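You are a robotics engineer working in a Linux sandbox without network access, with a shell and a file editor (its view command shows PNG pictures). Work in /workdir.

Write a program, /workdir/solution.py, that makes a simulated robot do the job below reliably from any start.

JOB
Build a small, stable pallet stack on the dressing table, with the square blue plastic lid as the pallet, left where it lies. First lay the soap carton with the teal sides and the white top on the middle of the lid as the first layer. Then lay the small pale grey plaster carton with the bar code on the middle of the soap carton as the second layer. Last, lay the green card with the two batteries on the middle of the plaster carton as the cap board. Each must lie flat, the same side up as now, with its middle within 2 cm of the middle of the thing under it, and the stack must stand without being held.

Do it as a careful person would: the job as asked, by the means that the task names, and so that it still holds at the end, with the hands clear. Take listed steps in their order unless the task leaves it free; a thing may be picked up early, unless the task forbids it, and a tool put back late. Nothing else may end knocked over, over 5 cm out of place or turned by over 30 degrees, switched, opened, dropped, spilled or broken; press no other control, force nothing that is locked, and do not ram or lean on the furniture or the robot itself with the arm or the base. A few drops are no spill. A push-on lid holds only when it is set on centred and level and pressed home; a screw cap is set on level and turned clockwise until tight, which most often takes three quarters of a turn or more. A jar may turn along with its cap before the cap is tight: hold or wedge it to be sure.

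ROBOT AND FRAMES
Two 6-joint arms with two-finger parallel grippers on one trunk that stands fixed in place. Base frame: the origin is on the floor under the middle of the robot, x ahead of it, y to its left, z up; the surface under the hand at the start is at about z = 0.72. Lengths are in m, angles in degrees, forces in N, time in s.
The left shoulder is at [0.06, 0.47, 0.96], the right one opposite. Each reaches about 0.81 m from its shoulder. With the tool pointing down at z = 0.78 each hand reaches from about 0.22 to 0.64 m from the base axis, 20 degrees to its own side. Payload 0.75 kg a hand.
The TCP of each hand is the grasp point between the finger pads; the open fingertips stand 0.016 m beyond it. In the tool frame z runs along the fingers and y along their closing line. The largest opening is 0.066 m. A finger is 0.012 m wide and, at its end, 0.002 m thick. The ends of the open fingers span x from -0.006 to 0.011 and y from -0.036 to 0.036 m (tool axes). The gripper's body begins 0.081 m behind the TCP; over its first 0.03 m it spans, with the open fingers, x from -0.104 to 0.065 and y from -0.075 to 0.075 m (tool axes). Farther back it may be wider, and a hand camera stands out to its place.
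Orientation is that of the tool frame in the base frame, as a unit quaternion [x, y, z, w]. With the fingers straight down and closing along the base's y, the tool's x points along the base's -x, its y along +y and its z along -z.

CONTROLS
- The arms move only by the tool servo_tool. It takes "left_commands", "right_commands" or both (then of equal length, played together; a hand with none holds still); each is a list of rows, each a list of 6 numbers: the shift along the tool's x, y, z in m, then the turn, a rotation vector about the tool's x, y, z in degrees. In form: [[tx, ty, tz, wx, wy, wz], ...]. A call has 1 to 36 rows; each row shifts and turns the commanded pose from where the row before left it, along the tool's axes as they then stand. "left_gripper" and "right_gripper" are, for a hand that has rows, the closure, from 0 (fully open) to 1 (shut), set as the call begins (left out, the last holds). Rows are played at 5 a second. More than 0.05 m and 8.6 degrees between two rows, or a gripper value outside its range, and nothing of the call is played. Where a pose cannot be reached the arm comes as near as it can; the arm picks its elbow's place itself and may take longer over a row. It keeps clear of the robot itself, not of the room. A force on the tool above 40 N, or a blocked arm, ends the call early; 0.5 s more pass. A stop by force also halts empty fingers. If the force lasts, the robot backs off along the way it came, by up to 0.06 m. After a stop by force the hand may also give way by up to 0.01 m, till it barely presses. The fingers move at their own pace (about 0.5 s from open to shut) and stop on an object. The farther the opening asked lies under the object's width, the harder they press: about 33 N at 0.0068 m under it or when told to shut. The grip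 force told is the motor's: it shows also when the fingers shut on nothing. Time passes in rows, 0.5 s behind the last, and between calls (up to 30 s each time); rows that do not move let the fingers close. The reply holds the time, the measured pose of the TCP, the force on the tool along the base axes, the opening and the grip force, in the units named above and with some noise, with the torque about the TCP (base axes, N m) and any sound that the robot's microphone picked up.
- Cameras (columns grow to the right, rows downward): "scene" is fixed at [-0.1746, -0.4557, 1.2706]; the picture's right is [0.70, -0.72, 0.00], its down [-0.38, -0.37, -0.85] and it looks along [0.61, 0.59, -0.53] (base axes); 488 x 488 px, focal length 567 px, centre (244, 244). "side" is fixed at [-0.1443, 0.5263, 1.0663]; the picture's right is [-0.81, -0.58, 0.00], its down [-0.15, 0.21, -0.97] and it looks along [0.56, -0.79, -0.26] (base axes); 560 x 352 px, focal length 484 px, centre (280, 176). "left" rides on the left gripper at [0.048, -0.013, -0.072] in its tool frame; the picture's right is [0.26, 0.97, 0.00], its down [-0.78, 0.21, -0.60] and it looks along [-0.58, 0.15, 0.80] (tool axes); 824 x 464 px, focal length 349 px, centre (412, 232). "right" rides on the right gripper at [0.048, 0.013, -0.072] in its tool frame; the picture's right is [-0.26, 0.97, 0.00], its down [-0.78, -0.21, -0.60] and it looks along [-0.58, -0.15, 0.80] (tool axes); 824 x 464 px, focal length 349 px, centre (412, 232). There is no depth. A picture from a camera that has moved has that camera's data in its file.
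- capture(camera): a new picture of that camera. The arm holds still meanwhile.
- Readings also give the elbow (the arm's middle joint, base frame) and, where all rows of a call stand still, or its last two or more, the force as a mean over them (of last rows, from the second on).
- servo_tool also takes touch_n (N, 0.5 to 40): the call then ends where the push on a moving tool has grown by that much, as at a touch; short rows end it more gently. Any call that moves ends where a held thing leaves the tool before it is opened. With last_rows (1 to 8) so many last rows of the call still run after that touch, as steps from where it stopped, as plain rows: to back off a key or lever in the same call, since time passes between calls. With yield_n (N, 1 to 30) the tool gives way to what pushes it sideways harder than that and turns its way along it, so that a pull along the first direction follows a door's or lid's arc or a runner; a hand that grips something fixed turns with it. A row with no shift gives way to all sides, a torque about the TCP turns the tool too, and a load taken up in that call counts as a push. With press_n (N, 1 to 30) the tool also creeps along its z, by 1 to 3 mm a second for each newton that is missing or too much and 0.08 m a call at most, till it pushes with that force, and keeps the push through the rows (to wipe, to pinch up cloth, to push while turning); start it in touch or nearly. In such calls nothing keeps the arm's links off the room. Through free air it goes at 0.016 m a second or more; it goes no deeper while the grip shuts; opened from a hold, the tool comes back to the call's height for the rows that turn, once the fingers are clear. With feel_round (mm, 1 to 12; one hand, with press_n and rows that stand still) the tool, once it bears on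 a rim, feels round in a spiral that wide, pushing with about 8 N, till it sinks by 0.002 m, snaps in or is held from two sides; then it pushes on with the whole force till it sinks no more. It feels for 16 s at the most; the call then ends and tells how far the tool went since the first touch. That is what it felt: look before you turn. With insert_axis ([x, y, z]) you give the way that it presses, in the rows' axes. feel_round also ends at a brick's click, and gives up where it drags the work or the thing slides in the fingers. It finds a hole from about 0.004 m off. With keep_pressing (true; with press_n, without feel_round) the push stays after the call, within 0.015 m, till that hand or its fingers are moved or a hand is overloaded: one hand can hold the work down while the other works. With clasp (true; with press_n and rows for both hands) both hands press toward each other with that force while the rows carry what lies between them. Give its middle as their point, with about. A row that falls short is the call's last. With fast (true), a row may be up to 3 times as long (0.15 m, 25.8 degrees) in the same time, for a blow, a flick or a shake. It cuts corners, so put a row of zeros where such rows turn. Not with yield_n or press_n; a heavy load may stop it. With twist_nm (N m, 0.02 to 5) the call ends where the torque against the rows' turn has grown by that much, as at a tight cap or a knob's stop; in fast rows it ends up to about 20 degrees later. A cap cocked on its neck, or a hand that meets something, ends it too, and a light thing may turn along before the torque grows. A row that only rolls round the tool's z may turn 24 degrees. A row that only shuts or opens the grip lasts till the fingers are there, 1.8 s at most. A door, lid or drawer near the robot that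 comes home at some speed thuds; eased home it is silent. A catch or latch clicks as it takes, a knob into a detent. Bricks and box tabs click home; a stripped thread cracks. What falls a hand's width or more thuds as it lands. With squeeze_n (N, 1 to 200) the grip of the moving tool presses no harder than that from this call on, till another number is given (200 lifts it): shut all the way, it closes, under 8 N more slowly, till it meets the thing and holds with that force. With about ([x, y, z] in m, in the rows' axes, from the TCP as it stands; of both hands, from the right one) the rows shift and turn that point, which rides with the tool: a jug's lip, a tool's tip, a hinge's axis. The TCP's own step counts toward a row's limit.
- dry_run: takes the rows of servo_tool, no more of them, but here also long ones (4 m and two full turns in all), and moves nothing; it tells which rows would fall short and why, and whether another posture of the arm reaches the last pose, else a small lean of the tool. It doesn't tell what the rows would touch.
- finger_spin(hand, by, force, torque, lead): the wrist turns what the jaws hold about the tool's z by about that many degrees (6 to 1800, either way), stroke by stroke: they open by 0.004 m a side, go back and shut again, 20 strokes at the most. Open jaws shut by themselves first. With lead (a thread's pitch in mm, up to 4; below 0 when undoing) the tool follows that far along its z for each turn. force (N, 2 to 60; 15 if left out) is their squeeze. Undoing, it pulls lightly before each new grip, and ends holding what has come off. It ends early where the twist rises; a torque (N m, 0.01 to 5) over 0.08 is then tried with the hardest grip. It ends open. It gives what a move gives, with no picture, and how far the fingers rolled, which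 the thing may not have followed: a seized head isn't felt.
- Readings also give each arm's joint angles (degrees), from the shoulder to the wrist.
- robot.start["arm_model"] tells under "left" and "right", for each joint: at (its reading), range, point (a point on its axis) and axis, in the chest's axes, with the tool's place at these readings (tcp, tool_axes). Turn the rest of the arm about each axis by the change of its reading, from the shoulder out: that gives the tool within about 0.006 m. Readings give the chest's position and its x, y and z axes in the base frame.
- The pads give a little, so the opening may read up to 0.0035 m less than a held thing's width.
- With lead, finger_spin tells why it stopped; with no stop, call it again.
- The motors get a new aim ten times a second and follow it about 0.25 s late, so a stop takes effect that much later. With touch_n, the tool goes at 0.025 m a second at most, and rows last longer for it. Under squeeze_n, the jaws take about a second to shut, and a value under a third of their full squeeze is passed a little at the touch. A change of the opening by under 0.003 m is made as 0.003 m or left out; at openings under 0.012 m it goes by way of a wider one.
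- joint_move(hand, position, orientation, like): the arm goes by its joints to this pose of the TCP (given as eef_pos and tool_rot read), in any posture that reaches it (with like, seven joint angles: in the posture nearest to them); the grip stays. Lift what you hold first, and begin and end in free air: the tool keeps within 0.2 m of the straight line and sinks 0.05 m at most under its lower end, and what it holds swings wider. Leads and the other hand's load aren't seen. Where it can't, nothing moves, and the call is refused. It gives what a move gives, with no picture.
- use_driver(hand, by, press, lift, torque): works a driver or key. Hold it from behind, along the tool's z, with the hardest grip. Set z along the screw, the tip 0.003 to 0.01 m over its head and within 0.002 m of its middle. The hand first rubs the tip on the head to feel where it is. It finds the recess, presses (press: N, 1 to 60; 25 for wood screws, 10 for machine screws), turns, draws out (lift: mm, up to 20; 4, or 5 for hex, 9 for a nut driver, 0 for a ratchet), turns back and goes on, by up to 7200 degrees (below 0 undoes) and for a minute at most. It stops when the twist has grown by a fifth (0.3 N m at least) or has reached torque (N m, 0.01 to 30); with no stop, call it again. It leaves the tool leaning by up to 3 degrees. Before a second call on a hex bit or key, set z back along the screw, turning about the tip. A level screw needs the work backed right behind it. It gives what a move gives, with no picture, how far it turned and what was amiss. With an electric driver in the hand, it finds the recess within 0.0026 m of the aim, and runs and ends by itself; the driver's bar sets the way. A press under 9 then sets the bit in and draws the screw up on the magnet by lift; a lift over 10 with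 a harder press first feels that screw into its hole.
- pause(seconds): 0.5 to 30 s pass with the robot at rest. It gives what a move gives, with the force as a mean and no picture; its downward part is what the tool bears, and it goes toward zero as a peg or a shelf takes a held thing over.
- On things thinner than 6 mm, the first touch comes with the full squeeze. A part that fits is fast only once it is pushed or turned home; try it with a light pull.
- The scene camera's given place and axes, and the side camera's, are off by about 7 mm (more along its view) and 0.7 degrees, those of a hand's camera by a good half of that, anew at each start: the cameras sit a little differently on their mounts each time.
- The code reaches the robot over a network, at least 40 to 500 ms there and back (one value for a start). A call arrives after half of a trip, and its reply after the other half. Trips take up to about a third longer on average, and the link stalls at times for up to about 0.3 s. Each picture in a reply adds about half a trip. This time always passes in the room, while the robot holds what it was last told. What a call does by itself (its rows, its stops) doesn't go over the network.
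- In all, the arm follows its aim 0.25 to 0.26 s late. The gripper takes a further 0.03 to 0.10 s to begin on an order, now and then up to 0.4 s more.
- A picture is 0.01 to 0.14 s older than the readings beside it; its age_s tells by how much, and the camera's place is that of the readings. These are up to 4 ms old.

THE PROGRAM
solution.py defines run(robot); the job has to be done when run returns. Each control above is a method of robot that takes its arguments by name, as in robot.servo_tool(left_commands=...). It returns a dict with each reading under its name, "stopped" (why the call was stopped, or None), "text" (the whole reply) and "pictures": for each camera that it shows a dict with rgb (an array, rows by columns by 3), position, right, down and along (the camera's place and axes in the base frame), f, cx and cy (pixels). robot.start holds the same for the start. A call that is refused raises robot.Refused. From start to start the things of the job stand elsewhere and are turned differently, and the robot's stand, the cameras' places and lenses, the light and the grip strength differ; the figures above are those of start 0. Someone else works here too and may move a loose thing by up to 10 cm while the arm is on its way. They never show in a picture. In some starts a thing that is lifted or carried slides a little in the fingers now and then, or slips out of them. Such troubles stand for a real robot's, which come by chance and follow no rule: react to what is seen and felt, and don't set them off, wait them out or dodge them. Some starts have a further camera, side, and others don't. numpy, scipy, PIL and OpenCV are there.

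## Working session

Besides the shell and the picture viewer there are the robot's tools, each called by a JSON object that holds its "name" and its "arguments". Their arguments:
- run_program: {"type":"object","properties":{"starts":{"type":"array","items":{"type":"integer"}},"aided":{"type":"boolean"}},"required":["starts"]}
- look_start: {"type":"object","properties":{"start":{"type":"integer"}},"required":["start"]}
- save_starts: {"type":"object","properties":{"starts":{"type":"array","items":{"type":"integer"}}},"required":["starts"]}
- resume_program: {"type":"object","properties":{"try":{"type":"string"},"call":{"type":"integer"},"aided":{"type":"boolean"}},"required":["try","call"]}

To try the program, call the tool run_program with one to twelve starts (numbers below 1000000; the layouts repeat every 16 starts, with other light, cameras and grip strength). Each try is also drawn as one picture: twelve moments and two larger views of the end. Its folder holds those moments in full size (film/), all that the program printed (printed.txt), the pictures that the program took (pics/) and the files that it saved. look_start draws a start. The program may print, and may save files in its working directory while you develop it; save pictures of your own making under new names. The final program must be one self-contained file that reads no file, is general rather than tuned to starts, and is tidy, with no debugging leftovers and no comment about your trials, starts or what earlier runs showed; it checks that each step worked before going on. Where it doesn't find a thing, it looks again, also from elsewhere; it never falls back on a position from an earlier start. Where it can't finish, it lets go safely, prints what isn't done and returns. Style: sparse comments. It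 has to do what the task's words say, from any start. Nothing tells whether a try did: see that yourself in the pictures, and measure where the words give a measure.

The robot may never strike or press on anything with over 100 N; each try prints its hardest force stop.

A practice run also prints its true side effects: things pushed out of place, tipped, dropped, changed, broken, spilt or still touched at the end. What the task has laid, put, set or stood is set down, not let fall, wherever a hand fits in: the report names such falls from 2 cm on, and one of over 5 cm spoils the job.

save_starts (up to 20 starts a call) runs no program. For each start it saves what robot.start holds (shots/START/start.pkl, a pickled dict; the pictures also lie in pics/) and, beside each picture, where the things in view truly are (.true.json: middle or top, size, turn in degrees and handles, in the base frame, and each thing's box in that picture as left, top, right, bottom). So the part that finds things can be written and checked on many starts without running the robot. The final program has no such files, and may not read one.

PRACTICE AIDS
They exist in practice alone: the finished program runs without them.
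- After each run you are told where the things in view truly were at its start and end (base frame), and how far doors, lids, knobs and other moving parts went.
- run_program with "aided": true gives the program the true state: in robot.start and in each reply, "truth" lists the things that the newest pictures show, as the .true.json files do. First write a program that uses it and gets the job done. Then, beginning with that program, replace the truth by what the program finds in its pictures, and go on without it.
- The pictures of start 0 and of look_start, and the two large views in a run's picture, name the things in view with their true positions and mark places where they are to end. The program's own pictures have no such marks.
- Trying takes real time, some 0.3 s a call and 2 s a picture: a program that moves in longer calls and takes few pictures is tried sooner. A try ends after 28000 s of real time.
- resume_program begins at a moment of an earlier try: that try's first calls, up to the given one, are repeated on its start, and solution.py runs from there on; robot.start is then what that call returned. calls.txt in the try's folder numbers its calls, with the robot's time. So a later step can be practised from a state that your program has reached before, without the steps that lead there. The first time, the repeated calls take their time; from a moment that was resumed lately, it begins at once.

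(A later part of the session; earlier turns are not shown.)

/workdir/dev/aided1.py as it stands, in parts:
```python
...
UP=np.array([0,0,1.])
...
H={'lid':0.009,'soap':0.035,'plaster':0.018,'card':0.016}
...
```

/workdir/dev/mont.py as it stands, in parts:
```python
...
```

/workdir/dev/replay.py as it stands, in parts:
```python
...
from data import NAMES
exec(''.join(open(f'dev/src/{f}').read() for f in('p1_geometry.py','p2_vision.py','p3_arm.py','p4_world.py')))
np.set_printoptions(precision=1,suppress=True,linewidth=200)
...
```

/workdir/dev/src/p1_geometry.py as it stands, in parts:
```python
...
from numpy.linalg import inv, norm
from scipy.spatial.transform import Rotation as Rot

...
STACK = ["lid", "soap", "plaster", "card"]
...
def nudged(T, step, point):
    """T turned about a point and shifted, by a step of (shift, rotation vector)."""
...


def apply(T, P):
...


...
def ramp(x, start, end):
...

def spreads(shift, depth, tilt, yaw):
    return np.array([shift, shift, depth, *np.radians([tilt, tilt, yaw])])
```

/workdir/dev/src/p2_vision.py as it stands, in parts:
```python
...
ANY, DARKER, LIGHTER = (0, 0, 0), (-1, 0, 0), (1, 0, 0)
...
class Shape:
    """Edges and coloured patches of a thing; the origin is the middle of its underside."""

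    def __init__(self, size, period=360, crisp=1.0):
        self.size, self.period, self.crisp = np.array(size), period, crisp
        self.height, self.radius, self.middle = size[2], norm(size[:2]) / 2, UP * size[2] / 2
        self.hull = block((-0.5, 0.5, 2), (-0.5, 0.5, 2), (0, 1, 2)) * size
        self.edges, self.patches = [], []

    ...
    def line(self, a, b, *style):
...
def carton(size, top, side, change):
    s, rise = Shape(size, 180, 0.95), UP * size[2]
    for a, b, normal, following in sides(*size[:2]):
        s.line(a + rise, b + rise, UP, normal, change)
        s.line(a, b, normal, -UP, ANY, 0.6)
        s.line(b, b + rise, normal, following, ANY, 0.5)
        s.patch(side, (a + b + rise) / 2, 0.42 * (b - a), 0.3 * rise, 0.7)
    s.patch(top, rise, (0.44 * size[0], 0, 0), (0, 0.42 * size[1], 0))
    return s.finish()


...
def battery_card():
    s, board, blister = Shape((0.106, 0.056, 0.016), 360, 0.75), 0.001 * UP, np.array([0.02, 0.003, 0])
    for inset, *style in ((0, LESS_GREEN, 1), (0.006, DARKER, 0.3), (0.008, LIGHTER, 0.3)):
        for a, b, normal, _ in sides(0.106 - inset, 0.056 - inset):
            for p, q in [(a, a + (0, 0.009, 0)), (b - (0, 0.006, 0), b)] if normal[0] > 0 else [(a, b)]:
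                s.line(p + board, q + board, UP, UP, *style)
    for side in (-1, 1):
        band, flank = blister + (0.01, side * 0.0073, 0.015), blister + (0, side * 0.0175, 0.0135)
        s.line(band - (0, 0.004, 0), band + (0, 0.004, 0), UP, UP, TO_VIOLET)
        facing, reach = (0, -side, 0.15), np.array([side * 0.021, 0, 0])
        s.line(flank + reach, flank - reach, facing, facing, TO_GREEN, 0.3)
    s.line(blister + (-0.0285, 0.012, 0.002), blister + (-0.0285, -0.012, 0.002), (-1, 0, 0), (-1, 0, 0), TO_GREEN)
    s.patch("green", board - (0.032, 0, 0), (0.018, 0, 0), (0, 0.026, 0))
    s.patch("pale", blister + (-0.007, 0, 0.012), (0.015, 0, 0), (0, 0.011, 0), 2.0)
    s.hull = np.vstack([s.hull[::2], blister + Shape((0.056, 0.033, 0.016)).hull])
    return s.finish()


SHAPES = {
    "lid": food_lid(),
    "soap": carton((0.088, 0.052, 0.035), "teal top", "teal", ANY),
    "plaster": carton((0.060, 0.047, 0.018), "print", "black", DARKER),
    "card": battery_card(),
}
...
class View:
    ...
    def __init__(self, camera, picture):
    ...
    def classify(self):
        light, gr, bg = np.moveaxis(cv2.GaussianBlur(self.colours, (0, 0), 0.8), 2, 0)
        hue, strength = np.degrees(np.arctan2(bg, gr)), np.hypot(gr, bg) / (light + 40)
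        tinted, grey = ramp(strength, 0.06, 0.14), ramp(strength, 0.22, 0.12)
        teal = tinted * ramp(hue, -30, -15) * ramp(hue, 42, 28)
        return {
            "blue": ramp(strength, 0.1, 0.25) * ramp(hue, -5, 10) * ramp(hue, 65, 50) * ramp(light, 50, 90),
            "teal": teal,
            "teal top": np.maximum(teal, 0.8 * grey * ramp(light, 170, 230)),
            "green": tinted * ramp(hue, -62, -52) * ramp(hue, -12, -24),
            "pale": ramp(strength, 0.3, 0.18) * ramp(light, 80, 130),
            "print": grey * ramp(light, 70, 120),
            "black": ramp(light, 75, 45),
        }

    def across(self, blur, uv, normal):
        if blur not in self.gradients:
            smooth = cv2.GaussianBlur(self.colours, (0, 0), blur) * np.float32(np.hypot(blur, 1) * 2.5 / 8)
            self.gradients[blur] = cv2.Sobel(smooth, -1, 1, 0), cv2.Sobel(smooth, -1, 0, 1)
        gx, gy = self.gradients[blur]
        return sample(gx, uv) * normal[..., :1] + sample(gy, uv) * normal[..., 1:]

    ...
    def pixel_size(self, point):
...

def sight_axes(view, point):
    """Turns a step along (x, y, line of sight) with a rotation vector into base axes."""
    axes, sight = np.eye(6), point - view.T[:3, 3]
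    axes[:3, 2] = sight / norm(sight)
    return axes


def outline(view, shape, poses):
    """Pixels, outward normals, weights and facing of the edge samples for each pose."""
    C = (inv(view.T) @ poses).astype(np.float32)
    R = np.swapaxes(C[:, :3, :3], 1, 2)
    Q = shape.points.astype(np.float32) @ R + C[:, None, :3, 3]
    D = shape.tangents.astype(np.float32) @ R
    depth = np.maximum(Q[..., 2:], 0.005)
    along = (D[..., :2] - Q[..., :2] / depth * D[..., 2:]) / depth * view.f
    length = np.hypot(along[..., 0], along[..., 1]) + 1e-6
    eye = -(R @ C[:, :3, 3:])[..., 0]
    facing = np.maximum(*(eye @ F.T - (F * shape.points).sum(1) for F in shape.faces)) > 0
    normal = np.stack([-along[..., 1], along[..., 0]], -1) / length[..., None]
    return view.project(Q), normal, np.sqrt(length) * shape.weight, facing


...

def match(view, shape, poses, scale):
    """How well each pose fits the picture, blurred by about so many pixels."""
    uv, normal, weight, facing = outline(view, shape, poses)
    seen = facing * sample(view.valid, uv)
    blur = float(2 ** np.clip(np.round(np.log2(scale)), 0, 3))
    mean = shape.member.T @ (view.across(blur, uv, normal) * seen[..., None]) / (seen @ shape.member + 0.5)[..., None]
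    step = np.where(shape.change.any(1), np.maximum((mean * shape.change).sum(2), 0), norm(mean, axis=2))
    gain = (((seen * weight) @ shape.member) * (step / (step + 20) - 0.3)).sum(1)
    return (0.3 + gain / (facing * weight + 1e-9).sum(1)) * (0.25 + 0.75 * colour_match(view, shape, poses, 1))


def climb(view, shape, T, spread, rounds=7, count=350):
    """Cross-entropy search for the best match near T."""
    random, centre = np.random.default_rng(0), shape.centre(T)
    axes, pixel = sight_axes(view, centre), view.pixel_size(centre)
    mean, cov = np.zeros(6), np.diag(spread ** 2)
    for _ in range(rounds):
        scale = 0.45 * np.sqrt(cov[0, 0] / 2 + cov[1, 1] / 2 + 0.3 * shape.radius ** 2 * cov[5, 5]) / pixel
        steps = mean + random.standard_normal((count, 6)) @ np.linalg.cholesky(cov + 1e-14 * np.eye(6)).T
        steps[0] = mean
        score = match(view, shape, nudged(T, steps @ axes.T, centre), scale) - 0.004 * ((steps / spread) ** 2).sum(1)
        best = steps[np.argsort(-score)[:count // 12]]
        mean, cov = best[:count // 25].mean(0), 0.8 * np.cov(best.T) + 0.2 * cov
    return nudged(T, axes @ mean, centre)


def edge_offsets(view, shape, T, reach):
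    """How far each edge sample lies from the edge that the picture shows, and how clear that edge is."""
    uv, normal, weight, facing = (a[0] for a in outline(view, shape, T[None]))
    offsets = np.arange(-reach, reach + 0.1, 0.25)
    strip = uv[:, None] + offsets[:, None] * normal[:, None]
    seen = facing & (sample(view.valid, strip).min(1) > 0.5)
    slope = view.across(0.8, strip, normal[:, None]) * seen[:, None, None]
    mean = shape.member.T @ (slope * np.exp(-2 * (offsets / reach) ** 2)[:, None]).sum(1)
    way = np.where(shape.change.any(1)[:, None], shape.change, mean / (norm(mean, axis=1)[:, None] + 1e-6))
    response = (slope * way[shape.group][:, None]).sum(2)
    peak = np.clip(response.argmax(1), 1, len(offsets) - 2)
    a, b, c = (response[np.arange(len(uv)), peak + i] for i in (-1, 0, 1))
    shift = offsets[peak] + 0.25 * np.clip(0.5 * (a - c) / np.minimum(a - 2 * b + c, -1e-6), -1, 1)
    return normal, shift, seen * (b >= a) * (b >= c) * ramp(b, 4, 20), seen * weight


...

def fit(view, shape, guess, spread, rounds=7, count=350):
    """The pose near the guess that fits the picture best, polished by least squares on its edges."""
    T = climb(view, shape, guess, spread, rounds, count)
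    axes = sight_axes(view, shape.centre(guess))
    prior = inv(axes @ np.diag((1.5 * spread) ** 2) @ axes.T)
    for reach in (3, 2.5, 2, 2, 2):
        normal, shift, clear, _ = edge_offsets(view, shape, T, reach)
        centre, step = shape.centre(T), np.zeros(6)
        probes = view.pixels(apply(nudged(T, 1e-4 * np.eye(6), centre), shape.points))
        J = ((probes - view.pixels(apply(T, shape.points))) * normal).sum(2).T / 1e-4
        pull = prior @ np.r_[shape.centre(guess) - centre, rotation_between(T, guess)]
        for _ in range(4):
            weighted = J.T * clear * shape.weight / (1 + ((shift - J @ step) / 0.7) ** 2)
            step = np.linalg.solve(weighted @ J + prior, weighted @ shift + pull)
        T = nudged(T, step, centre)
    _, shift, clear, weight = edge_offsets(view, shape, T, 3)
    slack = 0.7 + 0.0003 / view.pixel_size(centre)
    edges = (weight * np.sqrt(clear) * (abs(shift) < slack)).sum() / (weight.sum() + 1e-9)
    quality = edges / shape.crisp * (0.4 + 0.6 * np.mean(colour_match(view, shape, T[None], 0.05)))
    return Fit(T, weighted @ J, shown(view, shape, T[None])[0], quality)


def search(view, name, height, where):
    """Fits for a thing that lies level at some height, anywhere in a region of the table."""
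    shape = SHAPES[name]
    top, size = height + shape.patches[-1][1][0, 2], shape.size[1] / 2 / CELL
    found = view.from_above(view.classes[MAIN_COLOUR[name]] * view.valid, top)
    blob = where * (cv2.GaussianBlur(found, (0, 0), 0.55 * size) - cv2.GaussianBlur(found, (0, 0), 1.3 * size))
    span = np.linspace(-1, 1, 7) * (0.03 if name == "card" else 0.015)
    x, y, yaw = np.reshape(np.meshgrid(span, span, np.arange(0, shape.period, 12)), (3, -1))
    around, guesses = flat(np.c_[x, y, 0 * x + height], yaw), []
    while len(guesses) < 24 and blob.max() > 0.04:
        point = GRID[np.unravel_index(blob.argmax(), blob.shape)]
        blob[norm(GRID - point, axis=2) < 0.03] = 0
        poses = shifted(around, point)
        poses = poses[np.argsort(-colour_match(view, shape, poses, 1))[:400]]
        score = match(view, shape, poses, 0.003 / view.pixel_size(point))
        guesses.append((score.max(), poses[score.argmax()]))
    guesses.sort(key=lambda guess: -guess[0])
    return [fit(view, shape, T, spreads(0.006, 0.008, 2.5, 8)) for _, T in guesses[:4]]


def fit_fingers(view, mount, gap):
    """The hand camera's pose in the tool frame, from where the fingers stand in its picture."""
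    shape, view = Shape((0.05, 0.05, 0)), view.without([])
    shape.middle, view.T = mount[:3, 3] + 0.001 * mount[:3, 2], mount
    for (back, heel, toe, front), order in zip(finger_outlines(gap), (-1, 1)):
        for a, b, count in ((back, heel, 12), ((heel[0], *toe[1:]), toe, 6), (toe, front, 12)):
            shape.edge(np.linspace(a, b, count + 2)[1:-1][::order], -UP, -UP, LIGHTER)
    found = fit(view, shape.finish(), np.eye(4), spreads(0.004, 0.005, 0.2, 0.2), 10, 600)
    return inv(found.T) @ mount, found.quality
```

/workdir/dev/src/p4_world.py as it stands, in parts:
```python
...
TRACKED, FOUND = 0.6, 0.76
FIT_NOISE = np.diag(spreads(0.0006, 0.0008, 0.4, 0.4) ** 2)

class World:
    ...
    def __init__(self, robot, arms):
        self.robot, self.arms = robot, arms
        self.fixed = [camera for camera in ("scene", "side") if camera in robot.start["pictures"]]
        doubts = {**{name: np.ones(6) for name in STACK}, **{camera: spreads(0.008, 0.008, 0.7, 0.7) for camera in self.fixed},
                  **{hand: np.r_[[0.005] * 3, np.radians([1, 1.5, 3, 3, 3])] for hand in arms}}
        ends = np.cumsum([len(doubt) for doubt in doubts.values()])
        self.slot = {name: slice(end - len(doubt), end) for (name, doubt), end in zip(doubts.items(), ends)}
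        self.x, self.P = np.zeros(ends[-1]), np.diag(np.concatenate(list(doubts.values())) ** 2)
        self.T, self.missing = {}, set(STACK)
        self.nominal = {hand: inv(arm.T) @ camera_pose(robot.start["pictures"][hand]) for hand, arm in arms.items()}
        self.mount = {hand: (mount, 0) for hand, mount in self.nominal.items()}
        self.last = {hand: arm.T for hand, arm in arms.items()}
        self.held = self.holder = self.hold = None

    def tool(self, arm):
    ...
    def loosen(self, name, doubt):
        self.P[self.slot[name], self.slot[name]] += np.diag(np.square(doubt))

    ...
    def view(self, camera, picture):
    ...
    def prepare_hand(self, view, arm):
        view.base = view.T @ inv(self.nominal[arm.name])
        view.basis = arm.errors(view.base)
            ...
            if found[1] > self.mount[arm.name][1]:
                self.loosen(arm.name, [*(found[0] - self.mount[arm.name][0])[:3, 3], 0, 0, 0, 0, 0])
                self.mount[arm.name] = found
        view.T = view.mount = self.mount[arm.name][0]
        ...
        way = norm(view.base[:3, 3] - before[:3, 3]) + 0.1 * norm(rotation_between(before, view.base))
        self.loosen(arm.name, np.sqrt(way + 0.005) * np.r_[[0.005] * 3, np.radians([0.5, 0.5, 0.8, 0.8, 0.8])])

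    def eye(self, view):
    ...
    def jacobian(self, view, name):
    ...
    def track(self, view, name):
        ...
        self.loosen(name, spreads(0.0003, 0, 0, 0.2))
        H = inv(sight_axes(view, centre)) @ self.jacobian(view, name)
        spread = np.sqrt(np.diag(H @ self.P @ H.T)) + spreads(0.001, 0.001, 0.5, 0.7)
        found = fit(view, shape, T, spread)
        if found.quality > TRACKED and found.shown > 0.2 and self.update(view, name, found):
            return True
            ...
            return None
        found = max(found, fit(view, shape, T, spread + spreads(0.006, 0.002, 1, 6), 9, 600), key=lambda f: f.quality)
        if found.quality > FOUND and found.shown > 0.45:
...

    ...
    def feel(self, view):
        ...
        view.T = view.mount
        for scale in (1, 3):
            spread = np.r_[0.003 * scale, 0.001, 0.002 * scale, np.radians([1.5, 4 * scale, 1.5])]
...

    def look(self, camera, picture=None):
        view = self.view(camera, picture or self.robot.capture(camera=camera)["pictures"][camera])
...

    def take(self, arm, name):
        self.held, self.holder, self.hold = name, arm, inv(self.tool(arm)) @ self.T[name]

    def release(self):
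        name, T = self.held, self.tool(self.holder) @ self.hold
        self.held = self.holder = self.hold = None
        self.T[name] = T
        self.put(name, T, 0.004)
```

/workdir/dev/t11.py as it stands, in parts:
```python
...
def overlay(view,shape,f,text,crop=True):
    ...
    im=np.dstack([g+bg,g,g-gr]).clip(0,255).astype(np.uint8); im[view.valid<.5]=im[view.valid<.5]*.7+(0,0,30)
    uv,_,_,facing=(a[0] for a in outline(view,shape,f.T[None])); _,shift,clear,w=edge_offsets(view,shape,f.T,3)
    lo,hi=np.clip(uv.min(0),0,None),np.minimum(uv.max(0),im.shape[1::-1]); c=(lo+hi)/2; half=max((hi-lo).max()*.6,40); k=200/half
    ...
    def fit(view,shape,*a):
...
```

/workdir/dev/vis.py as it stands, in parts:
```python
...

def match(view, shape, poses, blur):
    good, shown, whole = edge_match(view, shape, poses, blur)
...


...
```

View /workdir/dev/o.png

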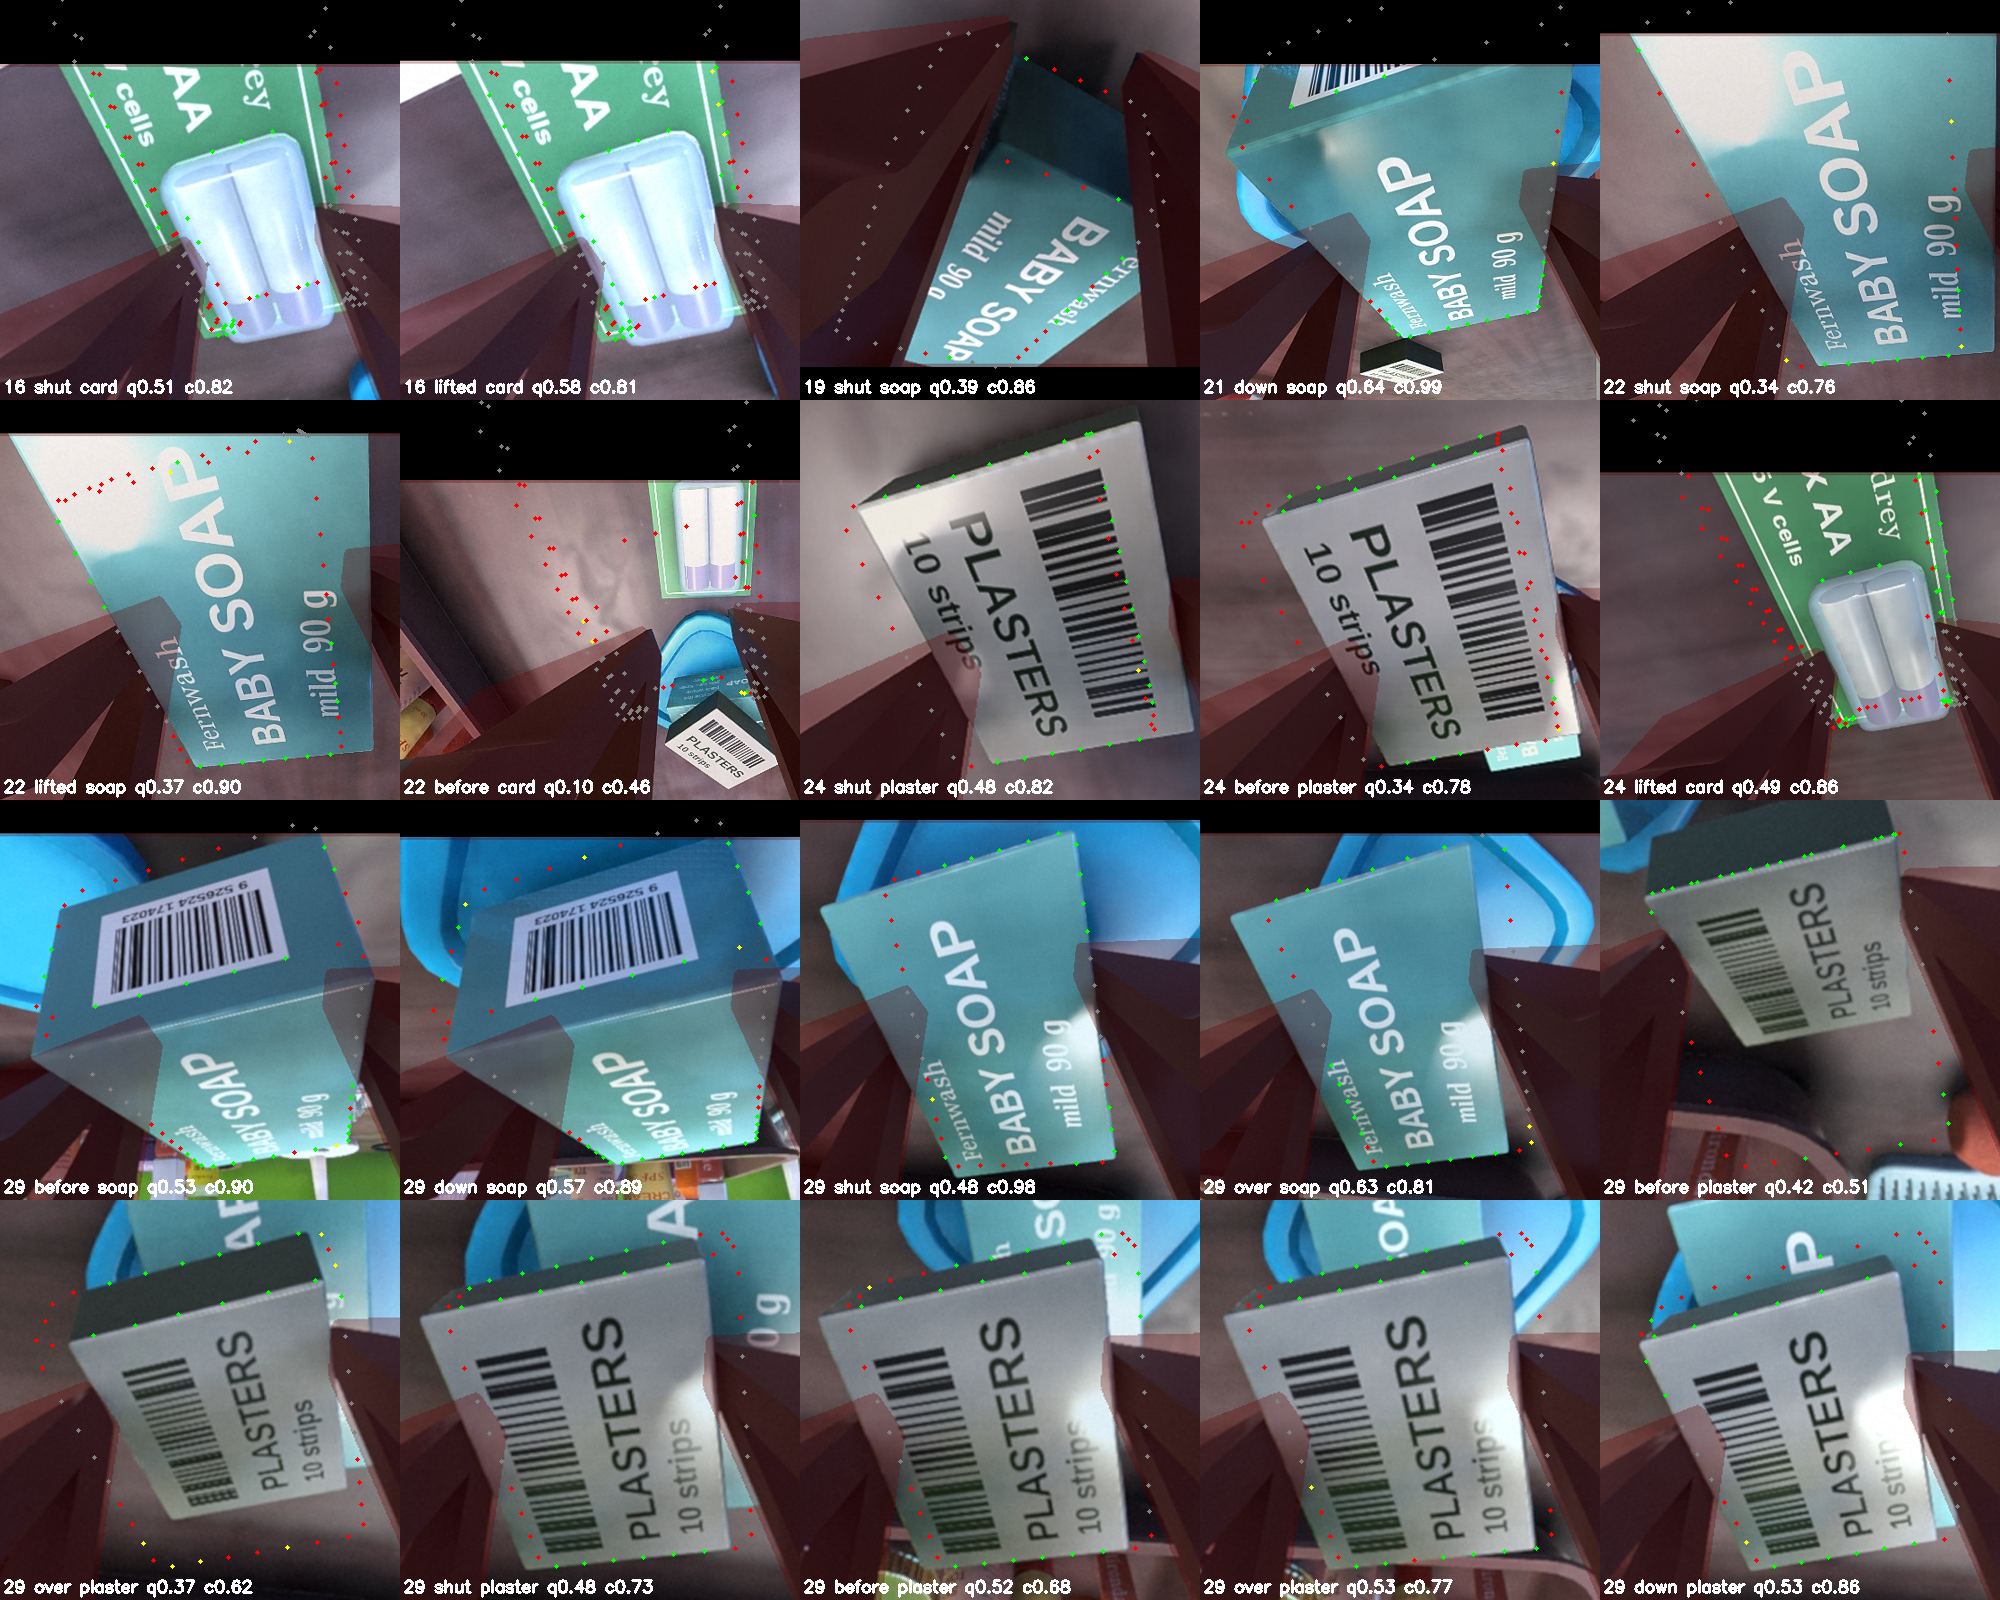

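```bash
cd /workdir/dev/src; python3 - <<'E'
s=open('p2_vision.py').read()
a=s.index('def sight_axes'); b=s.index('def outline'); s=s[:a]+s[b:]
a=s.index('def climb'); b=s.index('def edge_offsets')
s=s[:a]+'''def climb(view, shape, T, doubt, rounds, count):
    """Cross-entropy search for the best match near T."""
    random, centre = np.random.default_rng(0), shape.centre(T)
    sight = (centre - view.T[:3, 3]) / norm(centre - view.T[:3, 3])
    mean, cov, prior = np.zeros(6), doubt, inv(doubt)
    for _ in range(rounds):
        sideways = np.trace(cov[:3, :3]) - sight @ cov[:3, :3] @ sight + 0.3 * shape.radius ** 2 * np.trace(cov[3:, 3:])
        steps = mean + random.standard_normal((count, 6)) @ np.linalg.cholesky(cov + 1e-14 * np.eye(6)).T
        steps[0] = mean
        score = match(view, shape, nudged(T, steps, centre), 0.32 * np.sqrt(sideways) / view.pixel_size(centre))
        best = steps[np.argsort(0.004 * (steps @ prior * steps).sum(1) - score)[:count // 12]]
        mean, cov = best[:count // 25].mean(0), 0.8 * np.cov(best.T) + 0.2 * cov
    return nudged(T, mean, centre)


'''+s[b:]
s=s.replace('def fit(view, shape, guess, spread, rounds=7, count=350):','def fit(view, shape, guess, doubt, rounds=7, count=350):')
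s=s.replace('''    T = climb(view, shape, guess, spread, rounds, count)
    axes = sight_axes(view, shape.centre(guess))
    prior = inv(axes @ np.diag((1.5 * spread) ** 2) @ axes.T)
''','''    T, prior = climb(view, shape, guess, doubt, rounds, count), inv(2 * doubt)
''')
s=s.replace('spreads(0.006, 0.008, 2.5, 8)','variances(0.007, 0.005, 2.5, 8)').replace('spreads(0.004, 0.005, 0.2, 0.2)','variances(0.004, 0.005, 0.2, 0.2)')
s=s.replace('''    def __init__(self, size, period=360, crisp=1.0):
''','''    def __init__(self, size, period=360, crisp=1.0):
        self.handle = np.zeros(3)
''').replace("    s.hull = np.vstack([s.hull[::2], blister","    s.handle, s.hull = blister, np.vstack([s.hull[::2], blister")
s=s.replace('"print": grey * ramp(light, 70, 120)','"print": grey * ramp(light, 55, 95)')
open('p2_vision.py','w').write(s)
g=open('p1_geometry.py').read()
g=g.replace('''def spreads(shift, depth, tilt, yaw):
    return np.array([shift, shift, depth, *np.radians([tilt, tilt, yaw])])''','''def variances(shift, height, tilt, yaw):
    return np.diag([shift, shift, height, *np.radians([tilt, tilt, yaw])]) ** 2''')
open('p1_geometry.py','w').write(g)
s=open('p4_world.py').read()
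s=s.replace('FIT_NOISE = np.diag(spreads(0.0006, 0.0008, 0.4, 0.4) ** 2)','FIT_NOISE = variances(0.0006, 0.0008, 0.4, 0.4)')
a=s.index('        doubts = {'); b=s.index('        self.T, self.missing')
s=s[:a]+'''        doubts = {name: variances(0.008, 0.008, 0.7, 0.7) for name in STACK + self.fixed}
        doubts |= {hand: np.diag([0.005, 0.005, 0.005, *np.radians([1, 1.5, 3, 3, 3])]) ** 2 for hand in arms}
        ends = np.cumsum([len(doubt) for doubt in doubts.values()])
        self.slot = {name: slice(end - len(doubt), end) for (name, doubt), end in zip(doubts.items(), ends)}
        self.x, self.P = np.zeros(ends[-1]), block_diag(*doubts.values())
'''+s[b:]
s=s.replace('+= np.diag(np.square(doubt))','+= doubt')
s=s.replace('self.loosen(arm.name, [*(found[0] - self.mount[arm.name][0])[:3, 3], 0, 0, 0, 0, 0])','self.loosen(arm.name, np.diag([*(found[0] - self.mount[arm.name][0])[:3, 3], 0, 0, 0, 0, 0]) ** 2)')
s=s.replace('np.sqrt(way + 0.005) * np.r_[[0.005] * 3, np.radians([0.5, 0.5, 0.8, 0.8, 0.8])]','(way + 0.005) * np.diag([0.005, 0.005, 0.005, *np.radians([0.5, 0.5, 0.8, 0.8, 0.8])]) ** 2')
a=s.index('        H = inv(sight_axes'); b=s.index('        if found.quality > TRACKED and found.shown > 0.2')
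s=s[:a]+'''        H = self.jacobian(view, name)
        doubt = 2 * H @ self.P @ H.T + variances(0.0015, 0.0015, 0.7, 1)
        found = fit(view, shape, T, doubt)
'''+s[b:]
s=s.replace('spread + spreads(0.006, 0.002, 1, 6)','doubt + variances(0.008, 0.003, 1.5, 7)').replace('spreads(','variances(')
a=s.index('        for scale in (1, 3)'); b=s.index('    def look')
s=s[:a]+'''        best = None
        for slide, swing in ((0.0025, 3), (0.007, 8), (0.015, 15)):
            doubt = np.diag([slide, 0.0008, slide, *np.radians([1.2, swing, 1.2])]) ** 2
            found = fit(view, shape, self.hold, doubt, 9, 600)
            if found.shown > 0.3 and found.quality > (best.quality + 0.08 if best else TRACKED):
                best = found
                if best.quality > FOUND:
                    break
        if best:
            self.hold = best.T
        return bool(best) or None

'''+s[b:]
a=s.index('    def take'); b=s.index('    def release')
s=s[:a]+'''    def take(self, arm, name):
        """The jaws have shut on a thing, which centres it and squares it up between them."""
        T = inv(self.tool(arm)) @ self.T[name]
        across = T[:3, abs(T[1, :2]).argmax()]
        handle = apply(T, [SHAPES[name].handle + SHAPES[name].middle])[0]
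        squared = nudged(T, np.r_[0, -handle[1], 0, np.cross(across, (0, np.sign(across[1]), 0))], handle)
        self.held, self.holder, self.hold = name, arm, squared

'''+s[b:]
open('p4_world.py','w').write(s)
g=open('p1_geometry.py').read(); g=g.replace('from scipy.spatial','from scipy.linalg import block_diag\nfrom scipy.spatial'); open('p1_geometry.py','w').write(g)
E
cd /workdir; OMP_NUM_THREADS=1 python3 dev/t10.py;  OMP_NUM_THREADS=1 python3 dev/t11.py feel soap,plaster,card 0.7
```

```text
lid fixed 42 0.86 0.88 0.93 1.08 1.11
lid hand 32 0.77 0.87 0.97 1.02 1.08
soap fixed 62 0.71 0.78 0.85 0.91 0.99
soap hand 86 0.63 0.78 0.86 0.97 1.04
soap held 79 0.49 0.75 0.85 0.93 1.03
plaster fixed 82 0.73 0.79 0.92 0.95 1.00
plaster hand 121 0.52 0.76 0.94 1.00 1.04
plaster held 71 0.58 0.75 0.81 0.86 0.94
card fixed 105 0.55 0.78 0.87 0.93 1.00
card hand 87 0.54 0.72 0.87 1.03 1.32
card held 57 0.84 0.96 1.07 1.19 1.32
X: 16 plan soap sc card X 0.55 | 16 before plaster sc card X 0.49 | 19 near soap le soap F 0.14 | 20 watch soap ri card X 0.54 | 20 watch plaster ri card X 0.53 | 20 open plaster le plaster X 0.44 | 22 at plaster le soap X 0.59 | 22 check card ri card X 0.07 | 22 plan card sc card F 0.11 | 22 lifted card ri plaster X 0.26 | 24 near soap ri soap F 0.26 | 24 open card ri plaster F 0.55 | 24 at card ri plaster X 0.57 | 29 open plaster ri plaster X 0.39
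at soap 1/-0 1/0 1/-0 1/0 3/-0 1/-0 2/-0 2/-0 1/0 1/-0 1/-0 1/-0 3/-0 2/-1
at plaster 1/-0 2/0 1/-0 2/-0 1/-0 5/0 1/-1 3/1 1/0 1/-0 1/-2 1/-0
at card 2/0 1/1 2/0 1/-1 2/1 2/-0 3/1 2/1 1/1 17/0 3/-1 3/-1 3/2 7/1 8/5 4/0
over soap 0/-0 2/0 1/-0 3/-0 1/-1 1/2 1/0 2/-1 1/-1 2/0 2/-2 7/0 3/-2
over plaster 3/-1 1/0 2/-1 2/0 1/-1 4/0 3/2 2/0 2/-0 3/-5 2/-0 1/-1
over card 1/-0 3/2 1/1 1/1 2/2 3/-2 109/1 69/-52 1/2
low soap 1/1 1/1 3/-1 2/1 2/-1 3/1 1/-0 2/-1 3/-2 2/1 2/-1 9/0 3/1
low plaster 3/-0 1/-0 2/0 4/3 1/-1 8/-1 1/-2 2/0 1/0 4/-5 0/0 0/-1
low card 2/-0 1/3 1/3 1/1 1/3 2/-1 106/1 69/-52 1/1
check soap 0/-0 1/-1 1/0 1/-0 1/-1 1/-1 1/0 1/-0 2/-2 1/-0 1/-2 32/1 1/-0
check plaster 1/-1 0/-1 1/-1 1/-0 1/1 1/-1 2/-1 22/-0 1/0 0/2 3/0 2/-7
check card 2/-0 1/-0 5/0 0/-0 7/0 2/1 110/1 3/2 2/1
41
```

View /workdir/dev/o.png

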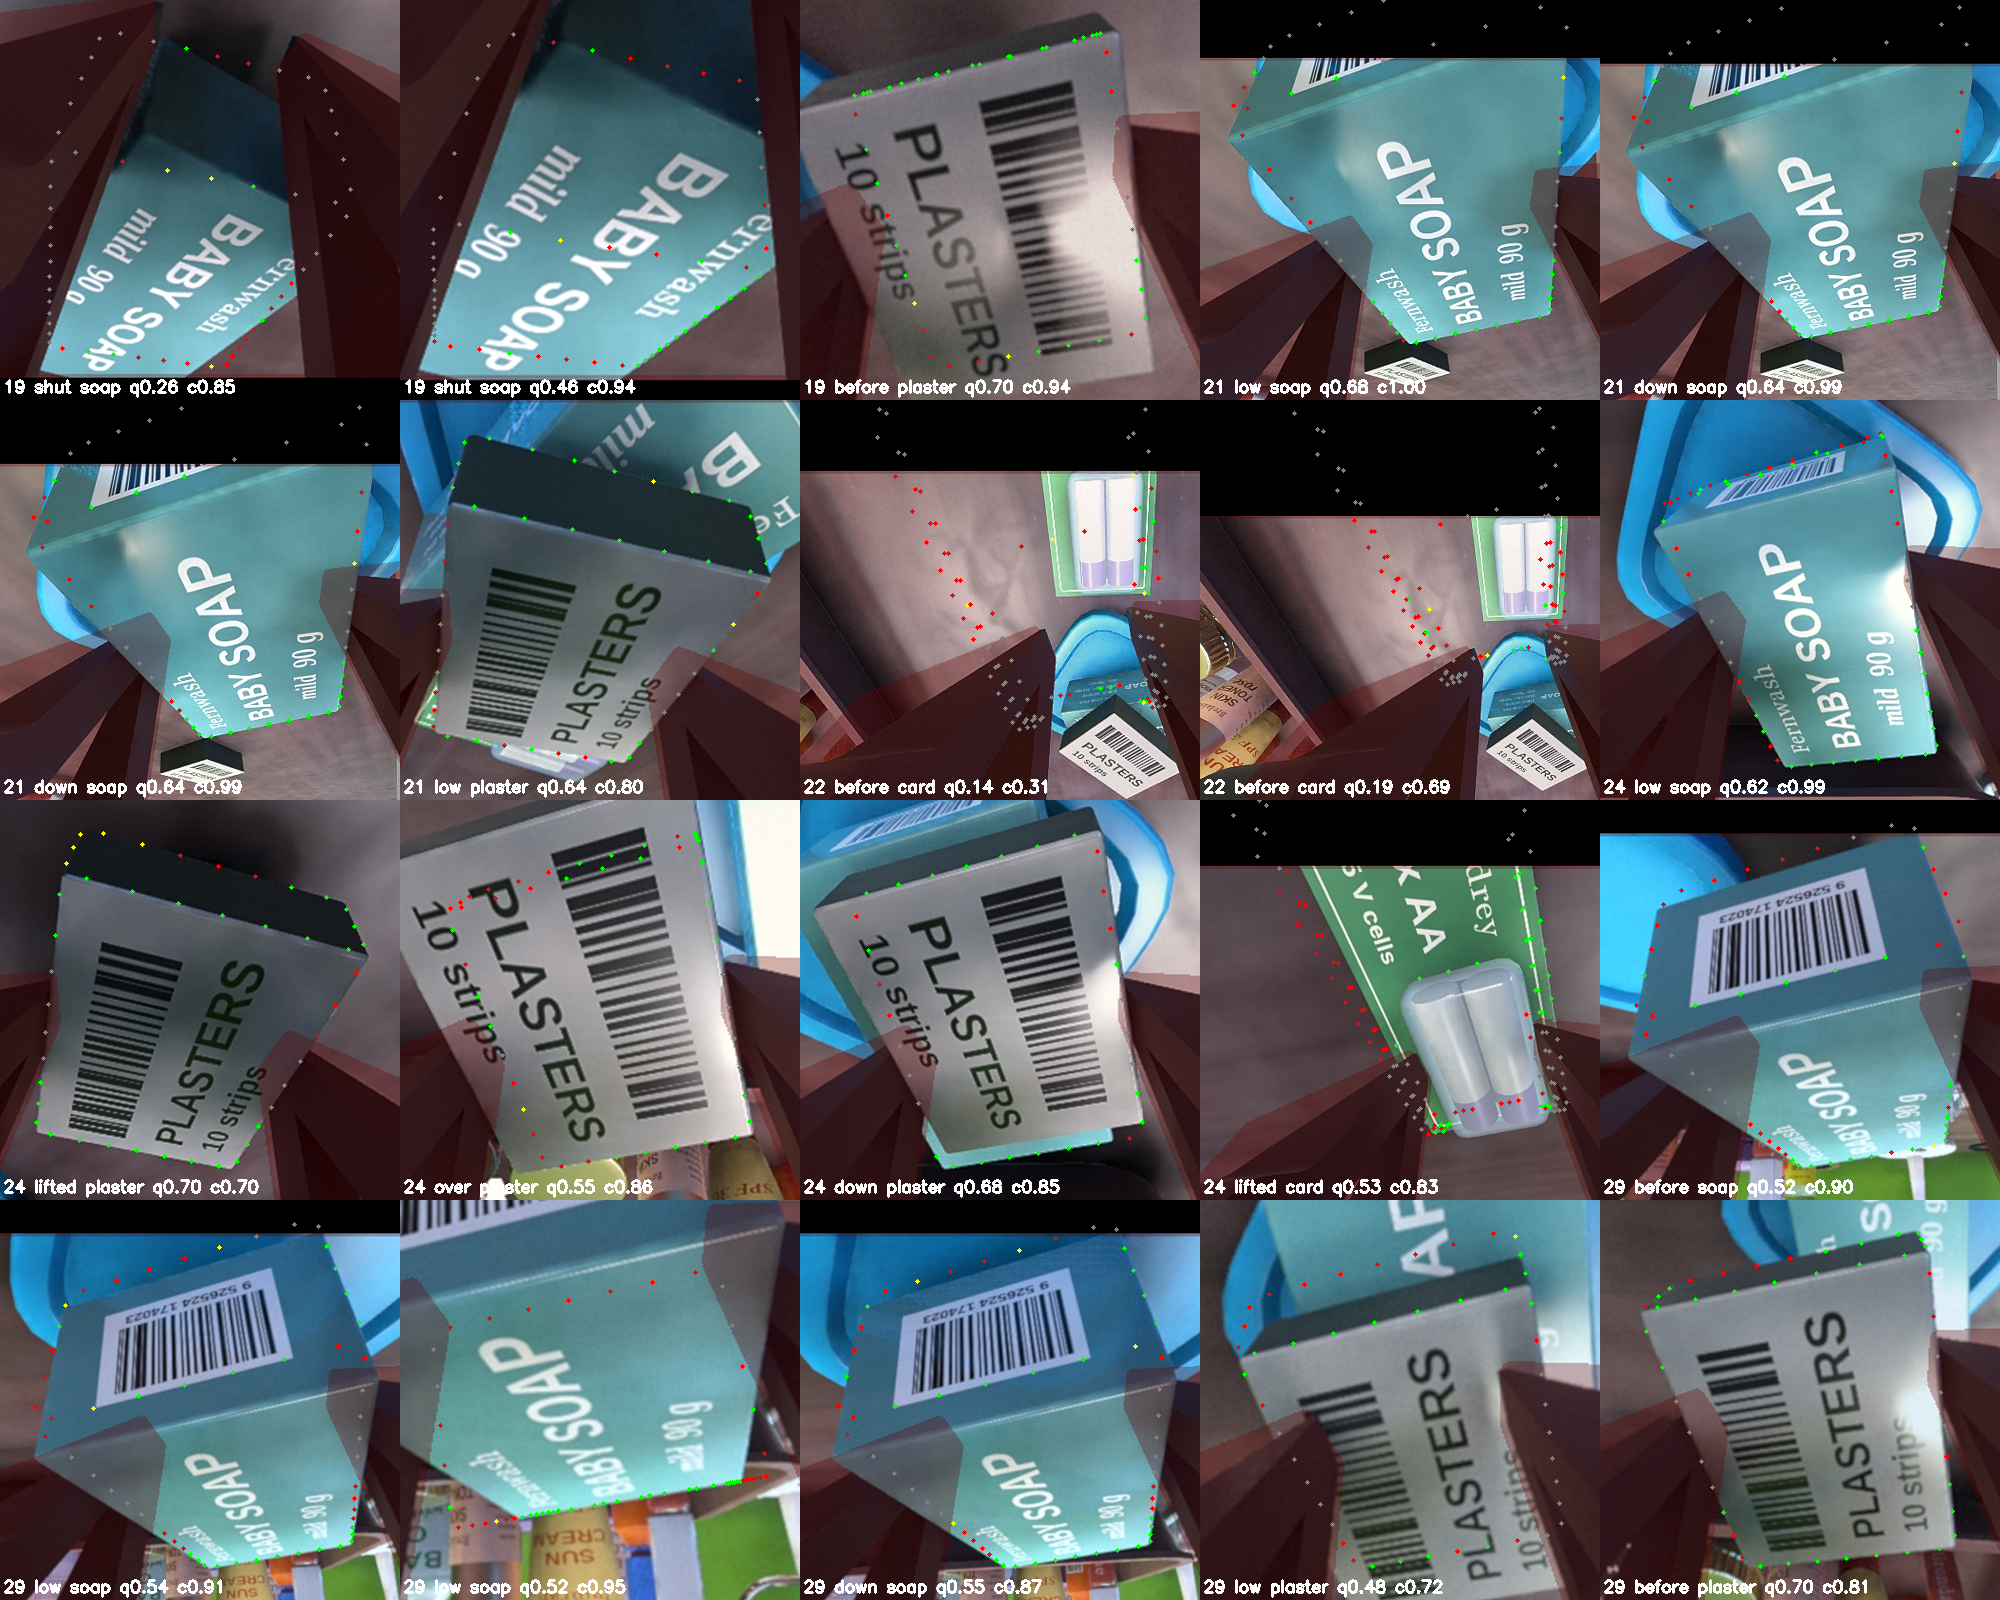

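```bash
cd /workdir/dev/src; python3 - <<'E'
s=open('p2_vision.py').read()
s=s.replace('''        s.line(a + rise, b + rise, UP, normal, change)
''','''        s.line(a + rise, b + rise, normal, normal, DARKER)
        s.line(a + rise, b + rise, -normal, -normal, change)
''')
s=s.replace('''    def __init__(self, size, period=360, crisp=1.0):
        self.handle = np.zeros(3)
        self.size, self.period, self.crisp = np.array(size), period, crisp
''','''    def __init__(self, size, period=360, crisp=1.0, bevel=0.0005):
        self.size, self.period, self.crisp, self.bevel = np.array(size), period, crisp, bevel
        self.handle = np.zeros(3)
''')
s=s.replace('Shape((0.05, 0.05, 0)), view','Shape((0.05, 0.05, 0), bevel=0), view')
s=s.replace('''    def across(self, blur, uv, normal):
''','''    def across(self, blur, uv, normal):
        blur = float(2 ** np.clip(np.round(np.log2(blur)), 0, 4)) if blur > 0.9 else 0.8
''')
s=s.replace('''    blur = float(2 ** np.clip(np.round(np.log2(scale)), 0, 3))
''','').replace('def match(view, shape, poses, scale):','def match(view, shape, poses, blur):').replace('blurred by about so many pixels','blurred by so many pixels')
s=s.replace('score = match(view, shape, nudged(T, steps, centre), 0.32 * np.sqrt(sideways) / view.pixel_size(centre))','''blur = max(0.32 * np.sqrt(sideways), 0.8 * shape.bevel) / view.pixel_size(centre)
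        score = match(view, shape, nudged(T, steps, centre), blur)''')
s=s.replace('def edge_offsets(view, shape, T, reach):','def edge_offsets(view, shape, T, reach, unit):')
s=s.replace('strip = uv[:, None] + offsets','strip = uv[:, None] + unit * offsets').replace('view.across(0.8, strip','view.across(0.8 * unit, strip')
s=s.replace('''inv(2 * doubt)
''','''inv(2 * doubt)
    unit = max(1, shape.bevel / view.pixel_size(shape.centre(T)))
''').replace('edge_offsets(view, shape, T, reach)\n','edge_offsets(view, shape, T, reach, unit)\n').replace('edge_offsets(view, shape, T, 3)','edge_offsets(view, shape, T, 3, unit)')
s=s.replace('.sum(2).T / 1e-4','.sum(2).T / (1e-4 * unit)')
s=s.replace('''    slack = 0.7 + 0.0003 / view.pixel_size(centre)
''','').replace('(abs(shift) < slack)','(abs(shift) < 1.1)')
open('p2_vision.py','w').write(s)
E
cd /workdir; sed -i 's/edge_offsets(view,shape,f.T,3)/edge_offsets(view,shape,f.T,3,max(1,shape.bevel\/view.pixel_size(shape.centre(f.T))))/; s/slack=.7+.*/slack=1.1/' dev/t11.py; OMP_NUM_THREADS=1 python3 dev/t10.py;  OMP_NUM_THREADS=1 python3 dev/t11.py feel soap,plaster,card 0.76
```

```text
lid fixed 42 0.80 0.91 0.94 1.09 1.13
lid hand 32 0.76 0.88 0.98 1.02 1.08
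soap fixed 63 0.74 0.80 0.86 0.92 0.99
soap hand 87 0.64 0.80 0.88 0.95 1.04
soap held 79 0.54 0.80 0.85 0.91 0.99
plaster fixed 80 0.76 0.89 0.93 0.98 1.01
plaster hand 117 0.61 0.85 0.95 1.00 1.04
plaster held 71 0.49 0.69 0.80 0.86 0.96
card fixed 105 0.60 0.85 0.97 1.03 1.10
card hand 86 0.46 0.74 0.87 1.04 1.31
card held 57 0.86 1.06 1.18 1.24 1.31
X: 16 plan soap sc card X 0.59 | 16 before plaster sc card X 0.52 | 19 near soap le soap F 0.14 | 20 watch soap ri card X 0.55 | 20 watch plaster ri card X 0.53 | 20 open plaster le plaster X 0.29 | 22 at plaster le soap X 0.59 | 22 check card ri card X 0.06 | 22 plan card sc card F 0.14 | 22 lifted card ri plaster X 0.26 | 24 near soap ri soap F 0.24 | 24 check card ri card X 0.30
at soap 1/-0 1/0 1/-0 1/0 3/-0 1/-0 3/0 2/-0 1/0 1/-0 1/-0 1/-0 3/-0 2/-0
at plaster 1/-0 2/0 1/-0 2/1 1/0 3/-0 1/-1 3/1 1/1 1/-0 1/-0 1/-1
at card 2/0 1/1 1/0 1/-0 7/2 2/-1 3/1 2/1 1/1 17/0 4/-1 3/-1 57/-26 72/-41 3/-2 2/-1
over soap 0/-0 2/-0 1/-0 3/-0 1/-1 1/2 1/0 1/-1 1/-1 2/0 2/-1 7/-1 4/-2
over plaster 3/-1 1/1 2/-1 2/1 2/-1 2/0 3/3 1/1 2/-1 3/-5 2/-1 1/-0
over card 1/-0 3/2 2/1 1/1 3/1 3/-2 109/1 71/-44 0/1
low soap 1/1 2/1 3/-1 2/1 2/-1 3/1 1/0 2/-1 2/-0 2/1 2/-1 9/-1 4/-0
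low plaster 3/-0 1/0 2/0 5/3 1/-1 1/-0 3/3 3/0 1/0 4/-4 1/-0 1/-1
low card 2/-0 1/3 1/2 1/1 2/2 3/-2 106/1 72/-45 1/1
check soap 0/-0 1/-1 1/0 1/-1 1/-2 1/-1 1/1 1/-0 2/-2 1/-0 1/-2 1/0 1/-1
check plaster 1/-1 0/-1 1/-1 1/-0 1/-0 0/-2 2/-0 22/-0 1/0 0/2 12/-0 1/2
check card 2/-0 1/-0 5/0 1/0 4/-0 2/0 110/1 74/-26 3/0
66
```

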